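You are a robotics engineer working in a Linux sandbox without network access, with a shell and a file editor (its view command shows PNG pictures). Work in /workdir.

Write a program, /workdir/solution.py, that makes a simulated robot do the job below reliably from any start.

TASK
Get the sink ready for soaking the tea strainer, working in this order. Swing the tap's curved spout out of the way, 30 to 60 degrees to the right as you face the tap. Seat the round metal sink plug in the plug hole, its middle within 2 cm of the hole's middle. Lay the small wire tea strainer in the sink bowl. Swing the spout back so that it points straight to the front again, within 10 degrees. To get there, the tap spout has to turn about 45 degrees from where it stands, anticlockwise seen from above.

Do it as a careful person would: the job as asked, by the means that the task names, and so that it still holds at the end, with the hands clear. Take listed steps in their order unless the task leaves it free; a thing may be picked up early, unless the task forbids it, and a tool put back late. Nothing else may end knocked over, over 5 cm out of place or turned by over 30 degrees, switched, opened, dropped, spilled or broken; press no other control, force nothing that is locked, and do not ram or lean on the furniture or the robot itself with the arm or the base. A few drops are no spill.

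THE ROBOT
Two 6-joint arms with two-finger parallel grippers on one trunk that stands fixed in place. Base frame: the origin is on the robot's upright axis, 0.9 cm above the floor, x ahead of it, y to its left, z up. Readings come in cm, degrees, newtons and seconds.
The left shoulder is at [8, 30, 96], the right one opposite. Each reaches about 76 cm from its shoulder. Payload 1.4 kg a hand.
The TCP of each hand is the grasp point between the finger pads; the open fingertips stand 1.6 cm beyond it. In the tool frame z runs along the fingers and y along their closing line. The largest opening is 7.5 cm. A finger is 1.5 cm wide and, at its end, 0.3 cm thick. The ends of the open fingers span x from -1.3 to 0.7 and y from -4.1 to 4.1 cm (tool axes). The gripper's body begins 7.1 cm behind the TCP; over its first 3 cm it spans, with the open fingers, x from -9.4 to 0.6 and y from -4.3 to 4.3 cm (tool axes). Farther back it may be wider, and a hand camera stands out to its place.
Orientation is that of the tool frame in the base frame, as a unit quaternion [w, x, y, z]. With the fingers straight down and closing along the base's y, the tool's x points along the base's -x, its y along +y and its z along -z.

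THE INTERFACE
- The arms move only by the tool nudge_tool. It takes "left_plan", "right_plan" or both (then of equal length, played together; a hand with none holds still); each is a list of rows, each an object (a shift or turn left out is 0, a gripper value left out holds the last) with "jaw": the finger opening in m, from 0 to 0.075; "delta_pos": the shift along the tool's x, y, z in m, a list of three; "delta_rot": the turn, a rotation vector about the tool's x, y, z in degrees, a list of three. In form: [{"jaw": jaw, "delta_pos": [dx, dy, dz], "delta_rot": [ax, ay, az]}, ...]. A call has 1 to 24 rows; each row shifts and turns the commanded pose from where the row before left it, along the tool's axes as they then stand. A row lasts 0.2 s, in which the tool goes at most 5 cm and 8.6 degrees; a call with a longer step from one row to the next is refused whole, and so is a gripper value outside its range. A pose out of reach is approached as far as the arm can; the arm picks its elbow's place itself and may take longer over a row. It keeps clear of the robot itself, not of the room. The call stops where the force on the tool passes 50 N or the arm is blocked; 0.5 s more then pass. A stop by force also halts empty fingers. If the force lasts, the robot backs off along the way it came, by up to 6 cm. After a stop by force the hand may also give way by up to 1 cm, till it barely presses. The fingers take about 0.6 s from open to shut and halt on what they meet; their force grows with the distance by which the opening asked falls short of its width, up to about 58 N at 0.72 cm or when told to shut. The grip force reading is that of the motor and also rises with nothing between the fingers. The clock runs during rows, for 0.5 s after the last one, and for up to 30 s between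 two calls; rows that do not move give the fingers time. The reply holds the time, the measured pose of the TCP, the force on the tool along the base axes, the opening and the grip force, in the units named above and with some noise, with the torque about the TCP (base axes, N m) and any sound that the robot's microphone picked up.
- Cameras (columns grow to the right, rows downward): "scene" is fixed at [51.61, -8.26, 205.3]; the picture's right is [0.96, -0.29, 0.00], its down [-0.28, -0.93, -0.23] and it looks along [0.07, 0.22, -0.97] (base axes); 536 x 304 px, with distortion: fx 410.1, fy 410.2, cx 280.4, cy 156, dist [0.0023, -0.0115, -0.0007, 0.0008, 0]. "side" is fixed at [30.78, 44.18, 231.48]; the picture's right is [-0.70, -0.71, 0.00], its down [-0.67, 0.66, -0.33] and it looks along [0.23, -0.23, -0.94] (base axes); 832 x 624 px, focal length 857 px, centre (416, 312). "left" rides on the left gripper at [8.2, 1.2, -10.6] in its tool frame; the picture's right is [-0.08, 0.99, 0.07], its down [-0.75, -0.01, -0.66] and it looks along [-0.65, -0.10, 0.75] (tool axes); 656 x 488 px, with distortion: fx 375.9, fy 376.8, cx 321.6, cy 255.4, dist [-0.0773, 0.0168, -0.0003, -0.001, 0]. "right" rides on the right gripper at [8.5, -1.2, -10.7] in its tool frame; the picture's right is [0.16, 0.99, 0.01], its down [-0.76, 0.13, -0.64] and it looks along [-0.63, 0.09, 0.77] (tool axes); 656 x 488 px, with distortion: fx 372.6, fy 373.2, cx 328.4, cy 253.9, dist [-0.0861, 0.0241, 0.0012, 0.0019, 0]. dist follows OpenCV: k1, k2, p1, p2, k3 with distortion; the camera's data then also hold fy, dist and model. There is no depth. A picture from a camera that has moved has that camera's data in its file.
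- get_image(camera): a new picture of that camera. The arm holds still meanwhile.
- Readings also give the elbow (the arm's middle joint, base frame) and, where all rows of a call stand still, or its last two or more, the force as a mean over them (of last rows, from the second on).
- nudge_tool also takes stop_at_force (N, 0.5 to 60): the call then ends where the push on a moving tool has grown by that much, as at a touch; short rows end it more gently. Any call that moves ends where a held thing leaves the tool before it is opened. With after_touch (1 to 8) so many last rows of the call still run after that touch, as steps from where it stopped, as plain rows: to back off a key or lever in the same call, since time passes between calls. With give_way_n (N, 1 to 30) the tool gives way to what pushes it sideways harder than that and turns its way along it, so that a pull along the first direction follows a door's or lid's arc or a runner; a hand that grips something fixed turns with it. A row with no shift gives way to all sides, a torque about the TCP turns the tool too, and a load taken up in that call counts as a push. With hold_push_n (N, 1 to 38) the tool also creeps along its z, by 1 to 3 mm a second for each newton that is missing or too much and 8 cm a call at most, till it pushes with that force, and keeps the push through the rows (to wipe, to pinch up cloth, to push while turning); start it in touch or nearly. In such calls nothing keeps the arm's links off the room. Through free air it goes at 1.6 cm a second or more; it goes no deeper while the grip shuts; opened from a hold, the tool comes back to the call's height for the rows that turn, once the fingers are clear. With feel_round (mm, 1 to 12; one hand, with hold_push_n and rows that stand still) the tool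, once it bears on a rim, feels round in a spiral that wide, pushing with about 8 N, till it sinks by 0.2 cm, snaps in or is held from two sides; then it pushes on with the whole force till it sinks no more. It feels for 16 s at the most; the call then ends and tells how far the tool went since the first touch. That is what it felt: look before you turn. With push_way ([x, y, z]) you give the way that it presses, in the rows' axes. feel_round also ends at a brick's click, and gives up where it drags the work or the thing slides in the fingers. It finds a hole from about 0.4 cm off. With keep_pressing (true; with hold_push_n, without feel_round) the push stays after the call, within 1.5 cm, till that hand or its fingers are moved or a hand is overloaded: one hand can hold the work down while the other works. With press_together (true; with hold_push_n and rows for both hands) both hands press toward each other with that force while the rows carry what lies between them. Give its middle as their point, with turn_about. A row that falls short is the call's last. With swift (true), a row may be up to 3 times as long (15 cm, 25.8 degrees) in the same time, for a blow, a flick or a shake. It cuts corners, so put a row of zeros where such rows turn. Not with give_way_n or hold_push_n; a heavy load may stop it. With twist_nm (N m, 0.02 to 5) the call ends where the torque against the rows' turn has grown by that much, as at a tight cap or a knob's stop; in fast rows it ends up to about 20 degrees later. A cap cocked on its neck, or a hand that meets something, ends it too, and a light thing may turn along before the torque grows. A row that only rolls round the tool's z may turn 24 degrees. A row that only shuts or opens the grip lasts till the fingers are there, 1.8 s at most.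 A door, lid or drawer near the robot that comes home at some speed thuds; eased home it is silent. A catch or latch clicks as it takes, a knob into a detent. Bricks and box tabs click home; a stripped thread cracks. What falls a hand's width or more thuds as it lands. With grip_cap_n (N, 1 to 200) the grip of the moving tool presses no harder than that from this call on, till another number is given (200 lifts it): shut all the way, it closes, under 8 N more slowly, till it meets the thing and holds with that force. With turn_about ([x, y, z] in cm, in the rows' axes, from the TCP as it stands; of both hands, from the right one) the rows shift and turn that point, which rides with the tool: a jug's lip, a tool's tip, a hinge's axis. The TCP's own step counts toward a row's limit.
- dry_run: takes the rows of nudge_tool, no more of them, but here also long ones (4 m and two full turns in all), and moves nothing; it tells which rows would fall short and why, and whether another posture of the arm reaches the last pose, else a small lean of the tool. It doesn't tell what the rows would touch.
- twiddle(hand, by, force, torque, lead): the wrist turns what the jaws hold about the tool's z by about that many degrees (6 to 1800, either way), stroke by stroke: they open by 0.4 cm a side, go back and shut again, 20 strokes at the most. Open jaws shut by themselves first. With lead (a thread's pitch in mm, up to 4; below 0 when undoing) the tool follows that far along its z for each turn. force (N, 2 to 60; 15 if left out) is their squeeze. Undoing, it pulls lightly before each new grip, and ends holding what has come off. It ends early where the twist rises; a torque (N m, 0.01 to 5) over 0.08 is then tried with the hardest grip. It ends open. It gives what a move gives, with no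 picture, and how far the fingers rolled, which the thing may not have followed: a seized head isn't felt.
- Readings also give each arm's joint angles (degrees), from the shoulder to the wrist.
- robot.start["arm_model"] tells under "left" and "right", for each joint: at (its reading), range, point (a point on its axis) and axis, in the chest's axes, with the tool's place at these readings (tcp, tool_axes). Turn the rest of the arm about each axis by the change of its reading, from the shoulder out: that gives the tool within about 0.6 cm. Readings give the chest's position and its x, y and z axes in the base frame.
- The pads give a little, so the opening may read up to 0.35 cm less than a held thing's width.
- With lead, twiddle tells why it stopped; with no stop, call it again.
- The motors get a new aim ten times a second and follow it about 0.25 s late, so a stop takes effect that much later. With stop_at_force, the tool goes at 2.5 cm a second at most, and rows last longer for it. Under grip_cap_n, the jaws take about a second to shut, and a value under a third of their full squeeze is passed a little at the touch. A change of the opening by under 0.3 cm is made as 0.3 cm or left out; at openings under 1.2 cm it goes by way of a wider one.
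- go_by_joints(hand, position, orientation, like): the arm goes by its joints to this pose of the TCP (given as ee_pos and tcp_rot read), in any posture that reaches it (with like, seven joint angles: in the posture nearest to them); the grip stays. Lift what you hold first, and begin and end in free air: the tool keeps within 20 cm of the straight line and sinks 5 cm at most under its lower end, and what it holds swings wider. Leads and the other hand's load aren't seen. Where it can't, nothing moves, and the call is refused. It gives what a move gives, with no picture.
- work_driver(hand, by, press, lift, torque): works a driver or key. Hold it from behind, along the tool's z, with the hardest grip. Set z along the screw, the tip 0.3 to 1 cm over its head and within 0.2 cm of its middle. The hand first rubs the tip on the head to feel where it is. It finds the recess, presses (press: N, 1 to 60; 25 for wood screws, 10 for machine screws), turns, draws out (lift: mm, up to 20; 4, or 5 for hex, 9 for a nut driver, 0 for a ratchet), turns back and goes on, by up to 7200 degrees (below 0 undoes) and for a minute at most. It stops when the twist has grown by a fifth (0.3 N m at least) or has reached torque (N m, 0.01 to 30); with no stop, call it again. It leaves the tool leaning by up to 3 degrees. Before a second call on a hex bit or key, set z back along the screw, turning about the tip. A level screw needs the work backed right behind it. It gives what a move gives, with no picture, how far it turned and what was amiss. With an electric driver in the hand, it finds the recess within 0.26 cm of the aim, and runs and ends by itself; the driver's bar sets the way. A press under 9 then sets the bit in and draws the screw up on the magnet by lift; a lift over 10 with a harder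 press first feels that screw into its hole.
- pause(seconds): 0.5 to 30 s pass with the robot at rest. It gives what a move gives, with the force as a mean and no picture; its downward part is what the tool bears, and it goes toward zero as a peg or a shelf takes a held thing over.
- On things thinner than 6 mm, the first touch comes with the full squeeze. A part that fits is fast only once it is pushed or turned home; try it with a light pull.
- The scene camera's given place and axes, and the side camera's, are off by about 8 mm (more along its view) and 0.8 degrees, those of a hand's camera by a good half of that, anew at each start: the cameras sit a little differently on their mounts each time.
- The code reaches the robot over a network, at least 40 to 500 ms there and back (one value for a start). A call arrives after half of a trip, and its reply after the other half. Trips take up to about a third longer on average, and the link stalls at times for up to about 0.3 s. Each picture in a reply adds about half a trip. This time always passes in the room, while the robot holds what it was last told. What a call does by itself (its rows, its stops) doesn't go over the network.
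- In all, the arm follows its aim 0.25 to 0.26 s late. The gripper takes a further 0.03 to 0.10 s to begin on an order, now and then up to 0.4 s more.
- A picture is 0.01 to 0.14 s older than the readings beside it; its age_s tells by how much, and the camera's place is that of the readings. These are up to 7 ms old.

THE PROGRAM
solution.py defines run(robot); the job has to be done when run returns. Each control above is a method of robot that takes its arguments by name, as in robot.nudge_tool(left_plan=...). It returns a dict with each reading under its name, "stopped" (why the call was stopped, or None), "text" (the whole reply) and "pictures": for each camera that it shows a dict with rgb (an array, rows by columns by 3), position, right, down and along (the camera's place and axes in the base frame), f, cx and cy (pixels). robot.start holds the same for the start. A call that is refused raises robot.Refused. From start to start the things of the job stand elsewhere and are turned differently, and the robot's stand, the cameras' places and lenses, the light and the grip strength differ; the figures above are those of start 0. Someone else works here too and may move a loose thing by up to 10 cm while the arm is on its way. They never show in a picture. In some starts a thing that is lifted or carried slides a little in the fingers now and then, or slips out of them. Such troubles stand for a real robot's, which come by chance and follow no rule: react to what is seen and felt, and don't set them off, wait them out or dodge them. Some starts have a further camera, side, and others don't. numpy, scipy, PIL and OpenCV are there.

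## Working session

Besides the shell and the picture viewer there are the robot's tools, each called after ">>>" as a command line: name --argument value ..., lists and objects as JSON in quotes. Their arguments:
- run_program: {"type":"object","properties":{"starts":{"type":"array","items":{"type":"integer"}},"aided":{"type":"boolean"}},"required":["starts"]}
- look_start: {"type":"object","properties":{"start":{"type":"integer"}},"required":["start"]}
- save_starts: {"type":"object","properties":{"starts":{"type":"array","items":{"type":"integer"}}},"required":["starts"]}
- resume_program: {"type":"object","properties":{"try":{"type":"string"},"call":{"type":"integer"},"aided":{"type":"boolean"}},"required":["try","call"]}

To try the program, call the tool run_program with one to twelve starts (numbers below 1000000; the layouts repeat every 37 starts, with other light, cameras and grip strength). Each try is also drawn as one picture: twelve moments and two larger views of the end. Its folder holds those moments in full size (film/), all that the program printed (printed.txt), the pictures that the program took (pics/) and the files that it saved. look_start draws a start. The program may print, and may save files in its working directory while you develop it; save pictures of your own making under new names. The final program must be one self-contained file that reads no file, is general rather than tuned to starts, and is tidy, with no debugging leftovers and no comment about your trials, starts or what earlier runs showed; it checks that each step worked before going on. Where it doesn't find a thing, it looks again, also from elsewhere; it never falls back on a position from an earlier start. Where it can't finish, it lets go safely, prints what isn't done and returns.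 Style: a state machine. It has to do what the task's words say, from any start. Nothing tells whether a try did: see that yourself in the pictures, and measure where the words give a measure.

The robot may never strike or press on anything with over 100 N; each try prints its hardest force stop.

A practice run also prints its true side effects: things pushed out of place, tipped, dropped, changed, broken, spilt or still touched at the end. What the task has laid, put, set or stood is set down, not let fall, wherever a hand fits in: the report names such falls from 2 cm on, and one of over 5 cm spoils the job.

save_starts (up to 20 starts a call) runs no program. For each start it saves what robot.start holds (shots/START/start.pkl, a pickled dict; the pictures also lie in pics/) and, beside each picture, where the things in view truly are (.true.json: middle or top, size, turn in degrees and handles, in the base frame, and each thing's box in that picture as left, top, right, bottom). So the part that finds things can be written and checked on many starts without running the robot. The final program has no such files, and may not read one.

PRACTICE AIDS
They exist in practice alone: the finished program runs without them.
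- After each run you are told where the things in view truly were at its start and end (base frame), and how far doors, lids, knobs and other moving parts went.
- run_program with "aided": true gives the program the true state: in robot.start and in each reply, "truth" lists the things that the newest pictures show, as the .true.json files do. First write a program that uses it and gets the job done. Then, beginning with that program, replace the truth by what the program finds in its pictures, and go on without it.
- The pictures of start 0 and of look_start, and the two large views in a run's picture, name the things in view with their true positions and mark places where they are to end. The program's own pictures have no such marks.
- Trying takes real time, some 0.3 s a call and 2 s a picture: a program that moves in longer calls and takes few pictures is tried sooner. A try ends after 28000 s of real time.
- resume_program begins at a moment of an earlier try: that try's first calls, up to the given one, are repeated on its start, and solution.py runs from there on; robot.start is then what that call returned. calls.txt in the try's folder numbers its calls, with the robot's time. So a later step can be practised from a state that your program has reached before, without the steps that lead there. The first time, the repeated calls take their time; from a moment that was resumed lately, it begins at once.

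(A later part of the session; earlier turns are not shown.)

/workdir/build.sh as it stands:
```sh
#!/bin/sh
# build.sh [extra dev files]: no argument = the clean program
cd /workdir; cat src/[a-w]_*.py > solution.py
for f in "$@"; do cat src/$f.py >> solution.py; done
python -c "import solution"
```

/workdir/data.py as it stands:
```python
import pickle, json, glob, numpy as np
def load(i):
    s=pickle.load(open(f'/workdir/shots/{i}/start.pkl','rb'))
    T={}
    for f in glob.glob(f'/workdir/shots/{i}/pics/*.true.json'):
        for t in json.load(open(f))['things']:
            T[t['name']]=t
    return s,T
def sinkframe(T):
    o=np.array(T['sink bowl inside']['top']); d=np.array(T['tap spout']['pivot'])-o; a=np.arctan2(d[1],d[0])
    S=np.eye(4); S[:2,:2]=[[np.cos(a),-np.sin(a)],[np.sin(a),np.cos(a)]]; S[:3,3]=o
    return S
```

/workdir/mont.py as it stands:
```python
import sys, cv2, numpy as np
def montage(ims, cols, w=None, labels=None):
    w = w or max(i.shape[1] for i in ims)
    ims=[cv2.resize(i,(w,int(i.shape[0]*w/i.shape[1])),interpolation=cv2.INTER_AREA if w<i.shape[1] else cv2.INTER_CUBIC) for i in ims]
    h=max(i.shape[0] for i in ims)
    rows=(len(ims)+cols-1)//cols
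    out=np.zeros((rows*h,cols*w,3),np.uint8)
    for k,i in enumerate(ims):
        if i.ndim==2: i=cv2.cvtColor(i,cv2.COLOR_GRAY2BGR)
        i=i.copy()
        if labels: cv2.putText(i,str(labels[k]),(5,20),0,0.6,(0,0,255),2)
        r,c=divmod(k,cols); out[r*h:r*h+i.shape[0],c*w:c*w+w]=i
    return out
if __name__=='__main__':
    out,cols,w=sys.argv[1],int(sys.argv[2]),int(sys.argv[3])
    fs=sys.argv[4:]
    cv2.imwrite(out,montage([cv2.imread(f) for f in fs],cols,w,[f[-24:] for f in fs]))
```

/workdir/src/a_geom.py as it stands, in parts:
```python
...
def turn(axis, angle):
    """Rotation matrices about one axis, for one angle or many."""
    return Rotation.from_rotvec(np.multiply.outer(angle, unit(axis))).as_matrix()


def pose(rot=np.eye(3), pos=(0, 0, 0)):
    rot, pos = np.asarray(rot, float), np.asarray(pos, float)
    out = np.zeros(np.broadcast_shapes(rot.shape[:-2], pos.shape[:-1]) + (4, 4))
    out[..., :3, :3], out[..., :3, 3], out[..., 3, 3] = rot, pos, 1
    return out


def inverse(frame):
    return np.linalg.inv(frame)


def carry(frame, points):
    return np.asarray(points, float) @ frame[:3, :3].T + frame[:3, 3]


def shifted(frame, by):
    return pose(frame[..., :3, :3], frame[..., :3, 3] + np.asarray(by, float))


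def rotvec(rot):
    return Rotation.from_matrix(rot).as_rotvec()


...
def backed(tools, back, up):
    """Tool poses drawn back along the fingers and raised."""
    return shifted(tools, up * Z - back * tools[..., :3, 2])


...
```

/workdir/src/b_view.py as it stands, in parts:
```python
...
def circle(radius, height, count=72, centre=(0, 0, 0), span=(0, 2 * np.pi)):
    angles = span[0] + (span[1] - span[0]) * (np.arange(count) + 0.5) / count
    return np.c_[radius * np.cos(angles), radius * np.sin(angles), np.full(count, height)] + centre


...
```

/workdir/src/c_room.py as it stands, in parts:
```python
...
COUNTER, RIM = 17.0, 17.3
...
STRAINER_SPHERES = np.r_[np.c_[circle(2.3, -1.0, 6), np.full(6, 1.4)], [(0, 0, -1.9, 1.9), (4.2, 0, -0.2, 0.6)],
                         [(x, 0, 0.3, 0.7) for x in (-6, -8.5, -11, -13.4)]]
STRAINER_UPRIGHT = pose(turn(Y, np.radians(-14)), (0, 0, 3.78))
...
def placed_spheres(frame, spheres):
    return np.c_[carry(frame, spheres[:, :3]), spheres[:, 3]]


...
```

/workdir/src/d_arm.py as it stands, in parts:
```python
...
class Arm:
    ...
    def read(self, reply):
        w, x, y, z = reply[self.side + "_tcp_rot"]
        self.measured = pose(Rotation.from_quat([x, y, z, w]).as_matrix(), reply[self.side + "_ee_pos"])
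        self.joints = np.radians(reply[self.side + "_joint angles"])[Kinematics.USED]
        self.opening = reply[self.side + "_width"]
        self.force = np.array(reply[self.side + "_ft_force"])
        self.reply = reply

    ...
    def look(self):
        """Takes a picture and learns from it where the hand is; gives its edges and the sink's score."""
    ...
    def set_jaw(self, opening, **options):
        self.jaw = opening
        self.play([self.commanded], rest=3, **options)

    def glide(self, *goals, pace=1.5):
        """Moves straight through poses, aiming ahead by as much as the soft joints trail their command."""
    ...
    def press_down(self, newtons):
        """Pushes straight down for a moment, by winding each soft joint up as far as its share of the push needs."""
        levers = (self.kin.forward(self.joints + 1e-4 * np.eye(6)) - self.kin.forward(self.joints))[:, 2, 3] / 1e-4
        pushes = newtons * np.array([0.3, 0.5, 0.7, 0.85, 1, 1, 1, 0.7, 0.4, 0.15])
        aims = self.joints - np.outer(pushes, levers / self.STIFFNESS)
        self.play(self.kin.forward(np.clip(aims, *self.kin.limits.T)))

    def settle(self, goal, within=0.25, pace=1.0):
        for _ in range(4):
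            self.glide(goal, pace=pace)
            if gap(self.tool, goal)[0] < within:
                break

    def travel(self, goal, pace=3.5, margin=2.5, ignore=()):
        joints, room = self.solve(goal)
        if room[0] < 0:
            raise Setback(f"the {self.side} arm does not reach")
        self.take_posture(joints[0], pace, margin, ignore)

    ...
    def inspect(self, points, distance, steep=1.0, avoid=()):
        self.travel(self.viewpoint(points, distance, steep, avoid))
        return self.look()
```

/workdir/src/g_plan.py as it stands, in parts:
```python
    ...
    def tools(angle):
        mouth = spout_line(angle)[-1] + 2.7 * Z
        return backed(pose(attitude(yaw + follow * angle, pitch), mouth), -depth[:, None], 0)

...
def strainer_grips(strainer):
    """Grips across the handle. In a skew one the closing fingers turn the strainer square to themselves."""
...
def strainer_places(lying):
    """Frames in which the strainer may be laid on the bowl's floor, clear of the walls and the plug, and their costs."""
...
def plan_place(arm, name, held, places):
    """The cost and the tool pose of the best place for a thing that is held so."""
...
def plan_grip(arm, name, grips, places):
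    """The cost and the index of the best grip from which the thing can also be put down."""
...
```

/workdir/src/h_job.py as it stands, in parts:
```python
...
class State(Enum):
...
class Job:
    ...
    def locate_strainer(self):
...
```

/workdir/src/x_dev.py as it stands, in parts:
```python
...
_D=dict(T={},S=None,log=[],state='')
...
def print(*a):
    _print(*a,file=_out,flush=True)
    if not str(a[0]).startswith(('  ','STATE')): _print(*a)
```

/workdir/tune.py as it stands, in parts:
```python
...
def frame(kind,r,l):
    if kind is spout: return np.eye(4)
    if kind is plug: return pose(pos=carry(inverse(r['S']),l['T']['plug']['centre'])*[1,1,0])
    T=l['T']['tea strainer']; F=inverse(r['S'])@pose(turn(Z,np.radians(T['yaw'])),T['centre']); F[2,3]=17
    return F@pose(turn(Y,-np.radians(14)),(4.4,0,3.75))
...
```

```bash
cd /workdir && grep -B1 STR runs/013_start14/trace.txt | grep -v -e '^--' -e look | cut -c1-190
```

```text
   FOUND str 0.66 (array([ -8. , -30.3,  20.3]), np.float64(178.0)) truth (array([ -7.7, -30.2,  19.7]), 178, 0)
  STR outer rel yaw -156.59993028210764
     settle r t38 [-12.6 -30.1  20.4] y21 p40 l0 lag [ 0.1 -0.1 -0.8] F [0. 0. 3.] w 7.49 0.2 cl2.0 
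  STR at [-7.75, -30.22, 19.4] {'yaw': 176.0, 'tilt': 0, 'foot_top_z': [90.5, 95.2], 'handles': [[60.6, -14.2, 91.9]]}
     set_jaw r t40 [-12.4 -30.2  20.3] y21 p41 l0 lag [ 0.  -0.1 -0.8] F [0. 0. 2.] w 6.6 31.4 cl1.9 
  STR grip 6.60 [-7.65, -30.21, 19.4] {'yaw': 176.0, 'tilt': 0, 'foot_top_z': [90.5, 95.3], 'handles': [[60.7, -14.2, 91.9]]}
  STR lift [-7.95, -30.33, 23.0] {'yaw': 176.0, 'tilt': 1, 'foot_top_z': [94.1, 99.0], 'handles': [[60.4, -14.3, 95.5]]}
     glide r t48 [-13.1 -30.4  25.3] y22 p40 l0 lag [ 0.  -0.   0.8] F [-1.  1. -2.] w 7.49 0.0 cl6.5 
  STR left [-7.84, -30.42, 19.4] {'yaw': 176.0, 'tilt': 3, 'foot_top_z': [90.4, 95.4], 'handles': [[60.5, -14.4, 91.9]]}
   FOUND str 0.67 (array([ -8.1, -30.6,  20.4]), np.float64(179.0)) truth (array([ -7.8, -30.4,  19.7]), 178, 3)
  STR outer rel yaw -129.03696696648825
     settle r t65 [-12.6 -30.8  20.7] y50 p34 l-0 lag [ 0.   0.1 -0.8] F [3. 0. 2.] w 7.49 0.1 cl1.9 
  STR at [-7.84, -30.42, 19.4] {'yaw': 176.0, 'tilt': 3, 'foot_top_z': [90.3, 95.6], 'handles': [[60.5, -14.3, 92.0]]}
     set_jaw r t68 [-12.6 -31.   20.4] y49 p34 l-0 lag [ 0.1  0.2 -0.6] F [-2. -1.  0.] w 6.47 31.1 cl1.6 
  STR grip 6.47 [-7.65, -30.11, 19.4] {'yaw': -178.0, 'tilt': 1, 'foot_top_z': [90.4, 95.4], 'handles': [[60.8, -13.6, 92.0]]}
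  STR lift [-7.57, -29.71, 23.4] {'yaw': -177.0, 'tilt': 0, 'foot_top_z': [94.5, 99.3], 'handles': [[60.9, -13.2, 96.0]]}
     glide r t77 [-12.9 -30.8  25.3] y49 p34 l0 lag [ 0.  -0.1  0.8] F [-0. -0. -2.] w 7.49 0.1 cl6.6 
  STR left [-7.58, -29.41, 19.4] {'yaw': -177.0, 'tilt': 3, 'foot_top_z': [90.4, 95.4], 'handles': [[60.8, -13.0, 91.9]]}
   FOUND str 0.71 (array([ -7.9, -29.6,  20.3]), np.float64(-175.0)) truth (array([ -7.6, -29.4,  19.7]), -175, 3)
  STR rim rel yaw 196.59654023494954
     settle r t90 [-13.7 -26.8  20.8] y21 p40 l0 lag [ 0.1 -0.2 -0.7] F [1. 1. 2.] w 2.97 0.1 cl2.0 
  STR at [-7.58, -29.41, 19.4] {'yaw': -177.0, 'tilt': 3, 'foot_top_z': [90.4, 95.4], 'handles': [[60.8, -13.0, 91.9]]}
     set_jaw r t94 [-13.6 -26.8  20.7] y21 p41 l0 lag [ 0.  -0.2 -0.7] F [-1.  0.  2.] w 0.66 47.0 cl2.0 
  STR grip 0.66 [-7.59, -29.21, 19.4] {'yaw': -177.0, 'tilt': 3, 'foot_top_z': [90.3, 95.4], 'handles': [[60.8, -12.7, 91.9]]}
  STR lift [-7.78, -29.42, 22.7] {'yaw': -177.0, 'tilt': 3, 'foot_top_z': [93.5, 98.9], 'handles': [[60.6, -13.0, 95.2]]}
     glide r t102 [-14.3 -27.2  25.7] y22 p41 l-0 lag [0.1 0.1 0.9] F [-0.  1. -2.] w 3.04 0.0 cl6.8 
  STR left [-7.58, -29.41, 19.4] {'yaw': -178.0, 'tilt': 3, 'foot_top_z': [90.4, 95.4], 'handles': [[60.8, -13.0, 91.9]]}
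   FOUND str 0.69 (array([ -7.8, -29.6,  20.4]), np.float64(-176.0)) truth (array([ -7.6, -29.4,  19.7]), -176, 3)
  STR rim rel yaw 214.50457350237838
     settle r t117 [-14.6 -27.5  21.5] y39 p23 l0 lag [0.1 0.1 0.3] F [2. 1. 0.] w 3.04 0.1 cl3.6 
  STR at [-7.58, -29.41, 19.4] {'yaw': -178.0, 'tilt': 3, 'foot_top_z': [90.4, 95.4], 'handles': [[60.8, -13.0, 91.9]]}
     set_jaw r t120 [-14.5 -27.7  21.5] y38 p23 l-0 lag [0.  0.1 0.2] F [5. 2. 2.] w 0.3 30.9 cl3.7 
  STR grip 0.30 [-7.76, -29.82, 19.4] {'yaw': 178.0, 'tilt': 1, 'foot_top_z': [90.4, 95.4], 'handles': [[60.6, -13.6, 92.0]]}
  STR lift [-7.88, -29.52, 23.1] {'yaw': 178.0, 'tilt': 0, 'foot_top_z': [94.3, 99.0], 'handles': [[60.5, -13.3, 95.7]]}
     glide r t128 [-14.9 -27.7  26.5] y39 p23 l0 lag [ 0.2  0.1 -0.4] F [-6. -2. -3.] w 2.97 0.0 cl8.0 
  STR left [-8.07, -29.63, 19.4] {'yaw': 178.0, 'tilt': 3, 'foot_top_z': [90.4, 95.4], 'handles': [[60.3, -13.4, 91.9]]}
```

```bash
cd /workdir
cat > src/x4.py <<'E'

def _st(tag):
    p=_D['T']['tea strainer']; print('  STR',tag,carry(inverse(_D['S']),p['centre']).round(2).tolist(),{k:v for k,v in p.items() if k not in('box','name','centre','size')})
def _exp(s):
    s.locate_strainer(); a=s.arm; rnd=np.random.default_rng(int(s.robot.start['pictures']['scene']['rgb'].sum()))
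    g=strainer_grips(s.strainer); pl=strainer_places(STRAINER_UPRIGHT); c,k=plan_grip(a,'strainer',g,pl); t=g.tools[k]; a.jaw=4.5
    a.travel(backed(t,3.5,3.5)); a.settle(backed(t,1,1.5)); a.settle(t); a.set_jaw(0,grip_cap_n=30); del s.world.loose['strainer']
    a.load=placed_spheres(g.held[k],STRAINER_SPHERES); p=plan_place(a,'strainer',g.held[k],pl)[1]
    h=rnd.uniform(8,22); a.glide(shifted(t,4*Z)); a.travel(shifted(p,h*Z)); a.look(); _st('held %.0f'%h); a.set_jaw(6); a.load=a.load[:0]; a.read(s.robot.pause(seconds=2)); a.look(); _st('fell')
    c=carry(inverse(_D['S']),_D['T']['tea strainer']['centre']); eyes=[]
    for d in (36,25,25): eyes.append(a.inspect(circle(9,0,8,c),d,3,eyes)[0].view.frame[:3,3])
    return State.DONE
Job.swing_away=_exp
E
./build.sh x_dev x4
```

```text
(no output)
```

>>> run_program --starts '[5,24,42,61,79,98]' --aided true

```text
start 5: the program ran to its end; ended at 54 s after 25 calls; force stops 0; side effects: strainer was dropped, not set down; tea strainer was let fall 13 cm into its place; picture: runs/014_start5/film.png
truly, at the start (base frame, cm): tap spout middle [40.6, 86.4, 119.0], turned to 0.0 degrees (shut 0.0, open 60.0); plug middle [22.3, 82.3, 76.1], turned -57.0 degrees; kitchen sink plug hole top [32.5, 76.6, 74.8], turned -39.0 degrees; tea strainer middle [50.6, 40.8, 94.2], turned -117.0 degrees; sink bowl inside top [30.6, 74.2, 74.8], turned -39.0 degrees; sponge middle [58.8, 30.8, 93.4]; dish brush middle [69.8, 26.3, 93.8], turned 70.0 degrees
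truly, at the end (base frame, cm): tap spout middle [40.6, 86.4, 119.0], turned to 0.0 degrees (shut 0.0, open 60.0); plug middle [22.3, 82.3, 76.1], turned -57.0 degrees; kitchen sink plug hole top [32.5, 76.6, 74.8], turned -39.0 degrees; tea strainer middle [36.8, 71.1, 75.1], turned 125.0 degrees; sink bowl inside top [30.6, 74.2, 74.8], turned -39.0 degrees; sponge middle [58.8, 30.8, 93.4]; dish brush middle [69.8, 26.3, 93.8], turned 70.0 degrees
truly, parts that move: tap spout turns from 0 (shut) to 60 (open) degrees: 0 at the start, 0 to 0 on the way, 0 at the end; top sink unit drawer slides from 0 (shut) to 475 (open) mm: 0 at the start, 0 to 0 on the way, 0 at the end; tap lever turns from 0 (shut) to 40 (open) degrees: 0 at the start, 0 to 0 on the way, 0 at the end
Done.

start 24: the program ran to its end; ended at 135 s after 66 calls; force stops 0; side effects: strainer was dropped, not set down; tea strainer was let fall 19 cm into its place; picture: runs/014_start24/film.png
truly, at the start (base frame, cm): tap spout middle [75.2, -60.5, 118.1], turned to 0.0 degrees (shut 0.0, open 60.0); plug middle [59.8, -61.1, 75.2], turned 9.0 degrees; kitchen sink plug hole top [67.3, -50.5, 73.8], turned -142.0 degrees; tea strainer middle [41.1, -74.5, 93.2], turned 129.0 degrees; sink bowl inside top [65.4, -48.2, 73.8], turned -142.0 degrees; sponge middle [20.0, -59.9, 92.5]
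truly, at the end (base frame, cm): tap spout middle [75.2, -60.5, 118.1], turned to 0.0 degrees (shut 0.0, open 60.0); plug middle [59.8, -61.1, 75.2], turned 9.0 degrees; kitchen sink plug hole top [67.3, -50.5, 73.8], turned -142.0 degrees; tea strainer middle [58.5, -57.2, 76.2], turned 154.0 degrees; sink bowl inside top [65.4, -48.2, 73.8], turned -142.0 degrees; sponge middle [20.0, -59.9, 92.5]
truly, parts that move: tap spout turns from 0 (shut) to 60 (open) degrees: 0 at the start, 0 to 0 on the way, 0 at the end; tap lever turns from 0 (shut) to 40 (open) degrees: 0 at the start, 0 to 0 on the way, 0 at the end
SWING_AWAY: the right arm does not reach
SWING_AWAY: the right arm does not reach
SWING_AWAY: the right arm does not reach
SWING_AWAY: the right arm was stopped: stopped in row 4 (right hand): the held thing left the tool; the commanded pose is now the measured one
Done.

start 42: the program ran to its end; ended at 44 s after 19 calls; force stops 0; side effects: none; picture: runs/014_start42/film.png
truly, at the start (base frame, cm): tap spout middle [40.6, 86.4, 119.0], turned to 0.0 degrees (shut 0.0, open 60.0); plug middle [22.3, 82.3, 76.1], turned -57.0 degrees; kitchen sink plug hole top [32.5, 76.6, 74.8], turned -39.0 degrees; tea strainer middle [50.6, 40.8, 94.2], turned -117.0 degrees; sink bowl inside top [30.6, 74.2, 74.8], turned -39.0 degrees; sponge middle [58.8, 30.8, 93.4]; dish brush middle [69.8, 26.3, 93.8], turned 70.0 degrees
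truly, at the end (base frame, cm): tap spout middle [40.6, 86.4, 119.0], turned to 0.0 degrees (shut 0.0, open 60.0); plug middle [22.3, 82.3, 76.1], turned -57.0 degrees; kitchen sink plug hole top [32.5, 76.6, 74.8], turned -39.0 degrees; tea strainer middle [50.4, 40.9, 94.2], turned -117.0 degrees; sink bowl inside top [30.6, 74.2, 74.8], turned -39.0 degrees; sponge middle [58.8, 30.8, 93.4]; dish brush middle [69.8, 26.3, 93.8], turned 70.0 degrees; washing-up liquid bottle middle [81.6, 64.2, 101.7], turned -37.0 degrees; bottle cap middle [81.6, 64.2, 111.1], turned -37.0 degrees
truly, parts that move: tap spout turns from 0 (shut) to 60 (open) degrees: 0 at the start, 0 to 0 on the way, 0 at the end; top sink unit drawer slides from 0 (shut) to 475 (open) mm: 0 at the start, 0 to 0 on the way, 0 at the end
SWING_AWAY: the left arm does not reach
CRASH Setback('the left arm does not reach')

start 61: the program ran to its end; ended at 39 s after 16 calls; force stops 0; side effects: none; picture: runs/014_start61/film.png
truly, at the start (base frame, cm): tap spout middle [75.2, -60.5, 118.1], turned to 0.0 degrees (shut 0.0, open 60.0); plug middle [59.8, -61.1, 75.2], turned 9.0 degrees; kitchen sink plug hole top [67.3, -50.5, 73.8], turned -142.0 degrees; tea strainer middle [41.1, -74.5, 93.2], turned 129.0 degrees; sink bowl inside top [65.4, -48.2, 73.8], turned -142.0 degrees; sponge middle [20.0, -59.9, 92.5]
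truly, at the end (base frame, cm): tap spout middle [75.2, -60.5, 118.1], turned to 0.0 degrees (shut 0.0, open 60.0); plug middle [59.8, -61.1, 75.2], turned 9.0 degrees; kitchen sink plug hole top [67.3, -50.5, 73.8], turned -142.0 degrees; tea strainer middle [41.1, -74.8, 93.2], turned 128.0 degrees; sink bowl inside top [65.4, -48.2, 73.8], turned -142.0 degrees; washing-up liquid bottle middle [42.9, -88.6, 100.7], turned -129.0 degrees; bottle cap middle [42.9, -88.6, 110.2], turned -129.0 degrees; sponge middle [20.0, -59.9, 92.5]; dish brush middle [7.4, -79.2, 92.8], turned -36.0 degrees; tap lever middle [75.3, -70.3, 98.0], turned to 0.0 degrees (shut 0.0, open 40.0); funnel middle [14.8, -106.8, 97.1], turned -135.0 degrees
truly, parts that move: tap spout turns from 0 (shut) to 60 (open) degrees: 0 at the start, 0 to 0 on the way, 0 at the end; tap lever turns from 0 (shut) to 40 (open) degrees: 0 at the start, 0 to 0 on the way, 0 at the end
SWING_AWAY: the right arm does not reach
CRASH Setback('the right arm does not reach')

start 79: the program ran to its end; ended at 60 s after 25 calls; force stops 0; side effects: strainer was dropped, not set down; tea strainer was let fall 12 cm into its place; picture: runs/014_start79/film.png
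truly, at the start (base frame, cm): tap spout middle [40.6, 86.4, 119.0], turned to 0.0 degrees (shut 0.0, open 60.0); plug middle [22.3, 82.3, 76.1], turned -57.0 degrees; kitchen sink plug hole top [32.5, 76.6, 74.8], turned -39.0 degrees; tea strainer middle [50.6, 40.8, 94.2], turned -117.0 degrees; sink bowl inside top [30.6, 74.2, 74.8], turned -39.0 degrees; sponge middle [58.8, 30.8, 93.4]; dish brush middle [69.8, 26.3, 93.8], turned 70.0 degrees
truly, at the end (base frame, cm): tap spout middle [40.6, 86.4, 119.0], turned to 0.0 degrees (shut 0.0, open 60.0); plug middle [22.4, 82.3, 76.1], turned -57.0 degrees; kitchen sink plug hole top [32.5, 76.6, 74.8], turned -39.0 degrees; tea strainer middle [22.2, 74.3, 77.4], turned -68.0 degrees; sink bowl inside top [30.6, 74.2, 74.8], turned -39.0 degrees; sponge middle [58.8, 30.8, 93.4]; dish brush middle [69.8, 26.3, 93.8], turned 70.0 degrees
truly, parts that move: tap spout turns from 0 (shut) to 60 (open) degrees: 0 at the start, 0 to 0 on the way, 0 at the end; tap lever turns from 0 (shut) to 40 (open) degrees: 0 at the start, 0 to 0 on the way, 0 at the end; top sink unit drawer slides from 0 (shut) to 475 (open) mm: 0 at the start, 0 to 0 on the way, 0 at the end
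Done.

start 98: the program ran to its end; ended at 59 s after 23 calls; force stops 0; side effects: the hand isn't clear of strainer; tea strainer was let fall 3 cm into its place; picture: runs/014_start98/film.png
truly, at the start (base frame, cm): tap spout middle [75.2, -60.5, 118.1], turned to 0.0 degrees (shut 0.0, open 60.0); plug middle [59.8, -61.1, 75.2], turned 9.0 degrees; kitchen sink plug hole top [67.3, -50.5, 73.8], turned -142.0 degrees; tea strainer middle [41.1, -74.5, 93.2], turned 129.0 degrees; sink bowl inside top [65.4, -48.2, 73.8], turned -142.0 degrees; sponge middle [20.0, -59.9, 92.5]
truly, at the end (base frame, cm): tap spout middle [75.2, -60.5, 118.1], turned to 0.0 degrees (shut 0.0, open 60.0); plug middle [59.8, -61.1, 75.2], turned 9.0 degrees; kitchen sink plug hole top [67.3, -50.5, 73.8], turned -142.0 degrees; tea strainer middle [41.5, -75.2, 93.2], turned 128.0 degrees; sink bowl inside top [65.4, -48.2, 73.8], turned -142.0 degrees; washing-up liquid bottle middle [42.9, -88.6, 100.7], turned -129.0 degrees; bottle cap middle [42.9, -88.6, 110.2], turned -129.0 degrees; sponge middle [20.0, -59.9, 92.5]; dish brush middle [7.4, -79.2, 92.8], turned -36.0 degrees; tap lever middle [75.3, -70.3, 98.0], turned to 0.0 degrees (shut 0.0, open 40.0); funnel middle [14.8, -106.8, 97.1], turned -135.0 degrees
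truly, parts that move: tap spout turns from 0 (shut) to 60 (open) degrees: 0 at the start, 0 to 0 on the way, 0 at the end; tap lever turns from 0 (shut) to 40 (open) degrees: 0 at the start, 0 to 0 on the way, 0 at the end
SWING_AWAY: the right arm does not reach
SWING_AWAY: the right arm does not reach
CRASH Setback('the right arm does not reach')
```

```bash
cd /workdir && ls runs | tail -7; grep -H STR $(ls -d runs/* | tail -6 | sed 's/$/\/trace.txt/') | cut -c1-190
```

```text
013_start14
014_start24
014_start42
014_start5
014_start61
014_start79
014_start98
runs/014_start24/trace.txt:  STR held 21 [0.45, -11.34, 23.2] {'yaw': 140.0, 'tilt': 2, 'foot_top_z': [94.3, 99.8], 'handles': [[59.9, -58.2, 96.2]]}
runs/014_start24/trace.txt:  STR fell [2.76, -11.0, 2.4] {'yaw': 154.0, 'tilt': 3, 'foot_top_z': [73.7, 78.7], 'handles': [[62.1, -58.9, 75.3]]}
runs/014_start5/trace.txt:  STR held 12 [-6.64, -8.15, 14.0] {'yaw': 160.0, 'tilt': 6, 'foot_top_z': [86.1, 91.5], 'handles': [[36.6, 62.7, 87.8]]}
runs/014_start5/trace.txt:  STR fell [1.53, -6.76, 0.3] {'yaw': 125.0, 'tilt': 166, 'foot_top_z': [70.6, 79.5], 'handles': [[39.2, 67.7, 75.1]]}
runs/014_start79/trace.txt:  STR held 12 [-5.42, 5.51, 15.0] {'yaw': -71.0, 'tilt': 1, 'foot_top_z': [87.3, 92.2], 'handles': [[21.6, 77.3, 88.8]]}
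runs/014_start79/trace.txt:  STR fell [-5.24, 6.56, 2.6] {'yaw': -68.0, 'tilt': 4, 'foot_top_z': [74.4, 80.3], 'handles': [[20.7, 78.1, 76.6]]}
```

```bash
cd /workdir && for s in 42 61 98; do echo == $s; grep -v -e '^    [a-z~^]' runs/014_start$s/trace.txt | sed -n '/plan /,$p' | cut -c1-170 | head -24; done; echo; grep -B4 -A6 'left the tool' runs/014_start24/trace.txt | cut -c1-200 | head -24
```

```text
== 42
   plan left 1.1 [-12.  -36.3  19.9] y12 p25 l0
     travel l t33 [-13.5 -36.7  26.9] y12 p26 l0 lag [ 0.   0.1 -0.3] F [-6. -1. -3.] w 4.51 0.1 cl9.1 
     settle l t35 [-12.5 -36.3  22.3] y13 p25 l-0 lag [0.1 0.1 0.4] F [6. 0. 2.] w 4.51 0.0 cl5.2 
     settle l t36 [-12.  -36.3  20.2] y12 p25 l-0 lag [-0.1  0.  -0.5] F [ 1. -0.  2.] w 4.51 0.0 cl3.5 
     settle l t37 [-12.1 -36.3  19.8] y12 p25 l0 lag [ 0.1  0.1 -0.3] F [-5. -1. -2.] w 4.51 0.1 cl3.1 
     set_jaw l t40 [-12.  -36.3  19.7] y12 p25 l0 lag [ 0.1  0.  -0.2] F [-0.  0.  0.] w 1.74 28.2 cl3.0 
     glide l t42 [-12.1 -36.2  23.8] y12 p25 l0 lag [ 0.2  0.  -0.2] F [-7. -0. -3.] w 1.74 27.9 cl8.1 
SWING_AWAY: the left arm does not reach
     set_jaw l t44 [-12.1 -36.2  23.8] y12 p25 l0 lag [ 0.2  0.  -0.2] F [-3. -1. -2.] w 4.55 0.0 cl8.1 
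  Traceback (most recent call last):
  File "solution.py", line 1092, in run
            ~~~~~~~~~~~~~~~~~~~~~~~~~~~~~~~~~^^
  File "solution.py", line 1401, in _exp
                                                  ~~~~~~~~^^^^^^^^^^^^^^^^
  File "solution.py", line 667, in travel
<run_path>.Setback: the left arm does not reach

During handling of the above exception, another exception occurred:

Traceback (most recent call last):
  File "solution.py", line 1384, in run
  File "solution.py", line 1321, in run
    Job(robot).run()
== 61
   plan right 1.3 [  6.6 -35.3  19.9] y0 p35 l0
     travel r t26 [  4.5 -35.5  25.8] y-0 p34 l0 lag [0.1 0.1 0.4] F [-1.  0. -3.] w 4.5 0.1 cl7.4 
     settle r t28 [  5.9 -35.2  22.3] y0 p35 l0 lag [ 0.1 -0.  -0.8] F [-3.  2. -1.] w 4.5 0.1 cl4.4 
     settle r t29 [  6.4 -35.3  19.7] y0 p35 l-0 lag [ 0.   0.  -0.9] F [-2.  2.  1.] w 4.5 0.1 cl2.3 
     settle r t31 [  6.6 -35.3  19.6] y0 p35 l-0 lag [ 0.1  0.  -0.5] F [-0. -0.  1.] w 4.5 0.0 cl2.4 
     settle r t32 [  6.5 -35.3  19.8] y0 p35 l-0 lag [ 0.1 -0.   0. ] F [-2.  2. -0.] w 4.5 0.0 cl2.5 
     set_jaw r t35 [  6.6 -35.3  20. ] y0 p35 l-0 lag [ 0.   0.1 -0.1] F [ 3. -5.  2.] w 1.74 26.6 cl2.7 
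     glide r t36 [  6.5 -35.3  23.8] y0 p35 l-0 lag [ 0.1  0.  -0.4] F [-3.  3. -2.] w 1.74 27.0 cl5.7 
SWING_AWAY: the right arm does not reach
     set_jaw r t38 [  6.6 -35.3  23.8] y0 p35 l-0 lag [ 0.1  0.  -0.4] F [-4.  4. -1.] w 4.54 0.0 cl5.6 
  Traceback (most recent call last):
  File "solution.py", line 1092, in run
            ~~~~~~~~~~~~~~~~~~~~~~~~~~~~~~~~~^^
  File "solution.py", line 1401, in _exp
                                                  ~~~~~~~~^^^^^^^^^^^^^^^^
  File "solution.py", line 667, in travel
<run_path>.Setback: the right arm does not reach

During handling of the above exception, another exception occurred:

Traceback (most recent call last):
  File "solution.py", line 1384, in run
  File "solution.py", line 1321, in run
== 98
   plan right 1.4 [  6.3 -35.5  20.2] y1 p35 l0
     travel r t25 [  4.3 -35.4  26.4] y1 p35 l-0 lag [-0.1 -0.1  0.2] F [-3.  4. -2.] w 4.51 0.0 cl7.4 
     settle r t27 [  5.6 -35.5  22.3] y1 p35 l-0 lag [-0.1 -0.1 -0.5] F [ 0. -1.  1.] w 4.51 0.1 cl4.4 
     settle r t28 [  6.1 -35.5  19.9] y1 p34 l0 lag [-0.1 -0.1 -0.7] F [ 0. -0.  1.] w 4.51 0.2 cl2.6 
     settle r t30 [  6.4 -35.4  20.3] y1 p35 l0 lag [-0.1 -0.1 -0.3] F [-5.  6. -3.] w 4.51 0.1 cl2.9 
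     set_jaw r t33 [  6.4 -35.4  20.1] y1 p35 l0 lag [-0.1 -0.1 -0.2] F [-4.  6.  0.] w 1.7 25.4 cl2.7 
SWING_AWAY: the right arm does not reach
     set_jaw r t35 [  6.5 -35.5  19.9] y1 p35 l0 lag [-0.1 -0.1  0. ] F [-0.  1.  0.] w 4.51 0.1 cl5.4 
     glide r t37 [  5.  -35.4  24.5] y1 p35 l0 lag [-0.2 -0.1  0.9] F [ 1. -0. -2.] w 4.51 0.1 cl6.7 
     travel r t42 [  1.4 -39.   33.4] y-99 p-7 l33 lag [-0.2  0.3  0.5] F [ 3. -5.  2.] w 4.51 0.0 cl10.8 
   look 3 0.82 [  1.1 -39.2  33. ] y-98 p-7 l33
   FOUND str 0.86 (array([  4.7, -35.3,  20.4]), np.float64(179.0)) truth (array([  5.5, -35.2,  19.7]), 181, 3)
   plan right 1.3 [  6.2 -35.3  20.1] y-1 p35 l0
     travel r t48 [  4.1 -35.4  26.7] y-1 p35 l0 lag [ 0.1  0.1 -0.2] F [ 0. -0.  1.] w 4.51 0.0 cl8.0 
     settle r t50 [  5.4 -35.2  22.4] y-0 p35 l-0 lag [ 0.1 -0.1 -0.9] F [ 0. -1.  2.] w 4.51 0.0 cl4.3 
     settle r t52 [  6.3 -35.2  20.2] y-1 p35 l-0 lag [-0.1  0.1 -1. ] F [ 1. -0.  2.] w 4.51 0.1 cl2.7 
     set_jaw r t55 [  6.3 -35.3  19.2] y-1 p34 l-0 lag [-0.   0.1 -0. ] F [ 0. -0.  1.] w 1.74 26.7 cl1.9 
     glide r t57 [  6.3 -35.3  23.8] y-1 p35 l-0 lag [-0.1  0.1 -0.2] F [-5.  6. -3.] w 1.74 26.5 cl5.9 
SWING_AWAY: the right arm does not reach
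     set_jaw r t59 [  6.4 -35.2  23.1] y-1 p34 l-0 lag [-0.1  0.1  0.5] F [ 2. -2.  0.] w 4.51 0.1 cl5.8 
  Traceback (most recent call last):
  File "solution.py", line 1092, in run
            ~~~~~~~~~~~~~~~~~~~~~~~~~~~~~~~~~^^
  File "solution.py", line 1401, in _exp

     settle r t86 [  6.3 -36.1  21.9] y2 p40 l-0 lag [ 0.2  0.1 -0.5] F [ 1. -3.  2.] w 4.53 0.1 cl3.7 
     settle r t87 [  6.2 -36.   22.1] y3 p40 l-0 lag [0.3 0.  0.1] F [-3.  2. -2.] w 4.53 0.2 cl3.8 
     settle r t89 [  6.8 -36.1  20. ] y3 p40 l-0 lag [ 0.3  0.1 -0.8] F [0. 0. 2.] w 4.53 0.1 cl2.3 
     set_jaw r t91 [  6.9 -35.9  19.6] y3 p40 l-0 lag [ 0.2  0.1 -0.5] F [-4.  4.  0.] w 1.73 26.8 cl2.1 
     glide r t93 [  6.9 -36.   23.9] y2 p40 l-0 lag [0. 0. 0.] F [ 0. -1.  2.] w 0.0 0.1 cl5.6 stopped in row 4 (right hand): the held thing left the tool; the commanded pose is now the measured one s
SWING_AWAY: the right arm was stopped: stopped in row 4 (right hand): the held thing left the tool; the commanded pose is now the measured one
     set_jaw r t95 [  6.9 -36.   23.9] y2 p40 l-0 lag [0. 0. 0.] F [ 2. -2.  2.] w 4.45 0.1 cl5.6 
     glide r t96 [  5.4 -36.   28. ] y2 p40 l0 lag [-0.2  0.1  1.1] F [-0.  0. -2.] w 4.45 0.1 cl7.4 
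     travel r t100 [  0.1 -30.   34. ] y89 p-2 l-29 lag [-0.1  0.3  0.6] F [-3.  2. -4.] w 4.45 0.1 cl9.6 
   look 6 1.05 [  0.1 -30.2  33.9] y89 p-2 l-29
   FOUND str 0.82 (array([  6.8, -35.8,  20.1]), np.float64(-178.0)) truth (array([  7.1, -35.8,  19.7]), 183, 3)
   plan right 1.4 [  8.3 -35.7  19.8] y2 p40 l0
```

```bash
cd /workdir
cat > t18.py <<'E'
from dev import *
A=[];B=[]
for d in sorted(glob.glob('runs/008*')+glob.glob('runs/013*')+glob.glob('runs/014*')):
    for l in pickle.load(open(d+'/log.pkl','rb')):
        for kind,v,sc in l['found']:
            if kind in('str','fit') and sc>0.5:
                t=l['T']['tea strainer']; G=inverse(l['S'])@pose(turn(Z,np.radians(t['yaw'])),t['centre'])
                D=inverse(G)@v; eye=carry(inverse(G),(l['true']@l['cam'])[:3,3])-D[:3,3]
                A.append(np.c_[np.eye(3),eye]); B.append(np.r_[D[:3,3],np.degrees(rotvec(D[:3,:3]))])
A=np.concatenate(A);B=np.array(B); x=np.linalg.lstsq(A,B[:,:3].ravel(),rcond=None)[0]
print(len(B),B.mean(0),B.std(0),x.round(3).tolist(),(A@x-B[:,:3].ravel()).reshape(-1,3).std(0))
E
python t18.py
```

```text
38 [  4.67   0.01   1.84   0.56 -13.72   0.04] [0.19 0.12 0.24 1.5  0.54 0.54] [4.588, 0.017, 1.545, 0.014] [0.17 0.09 0.22]
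```

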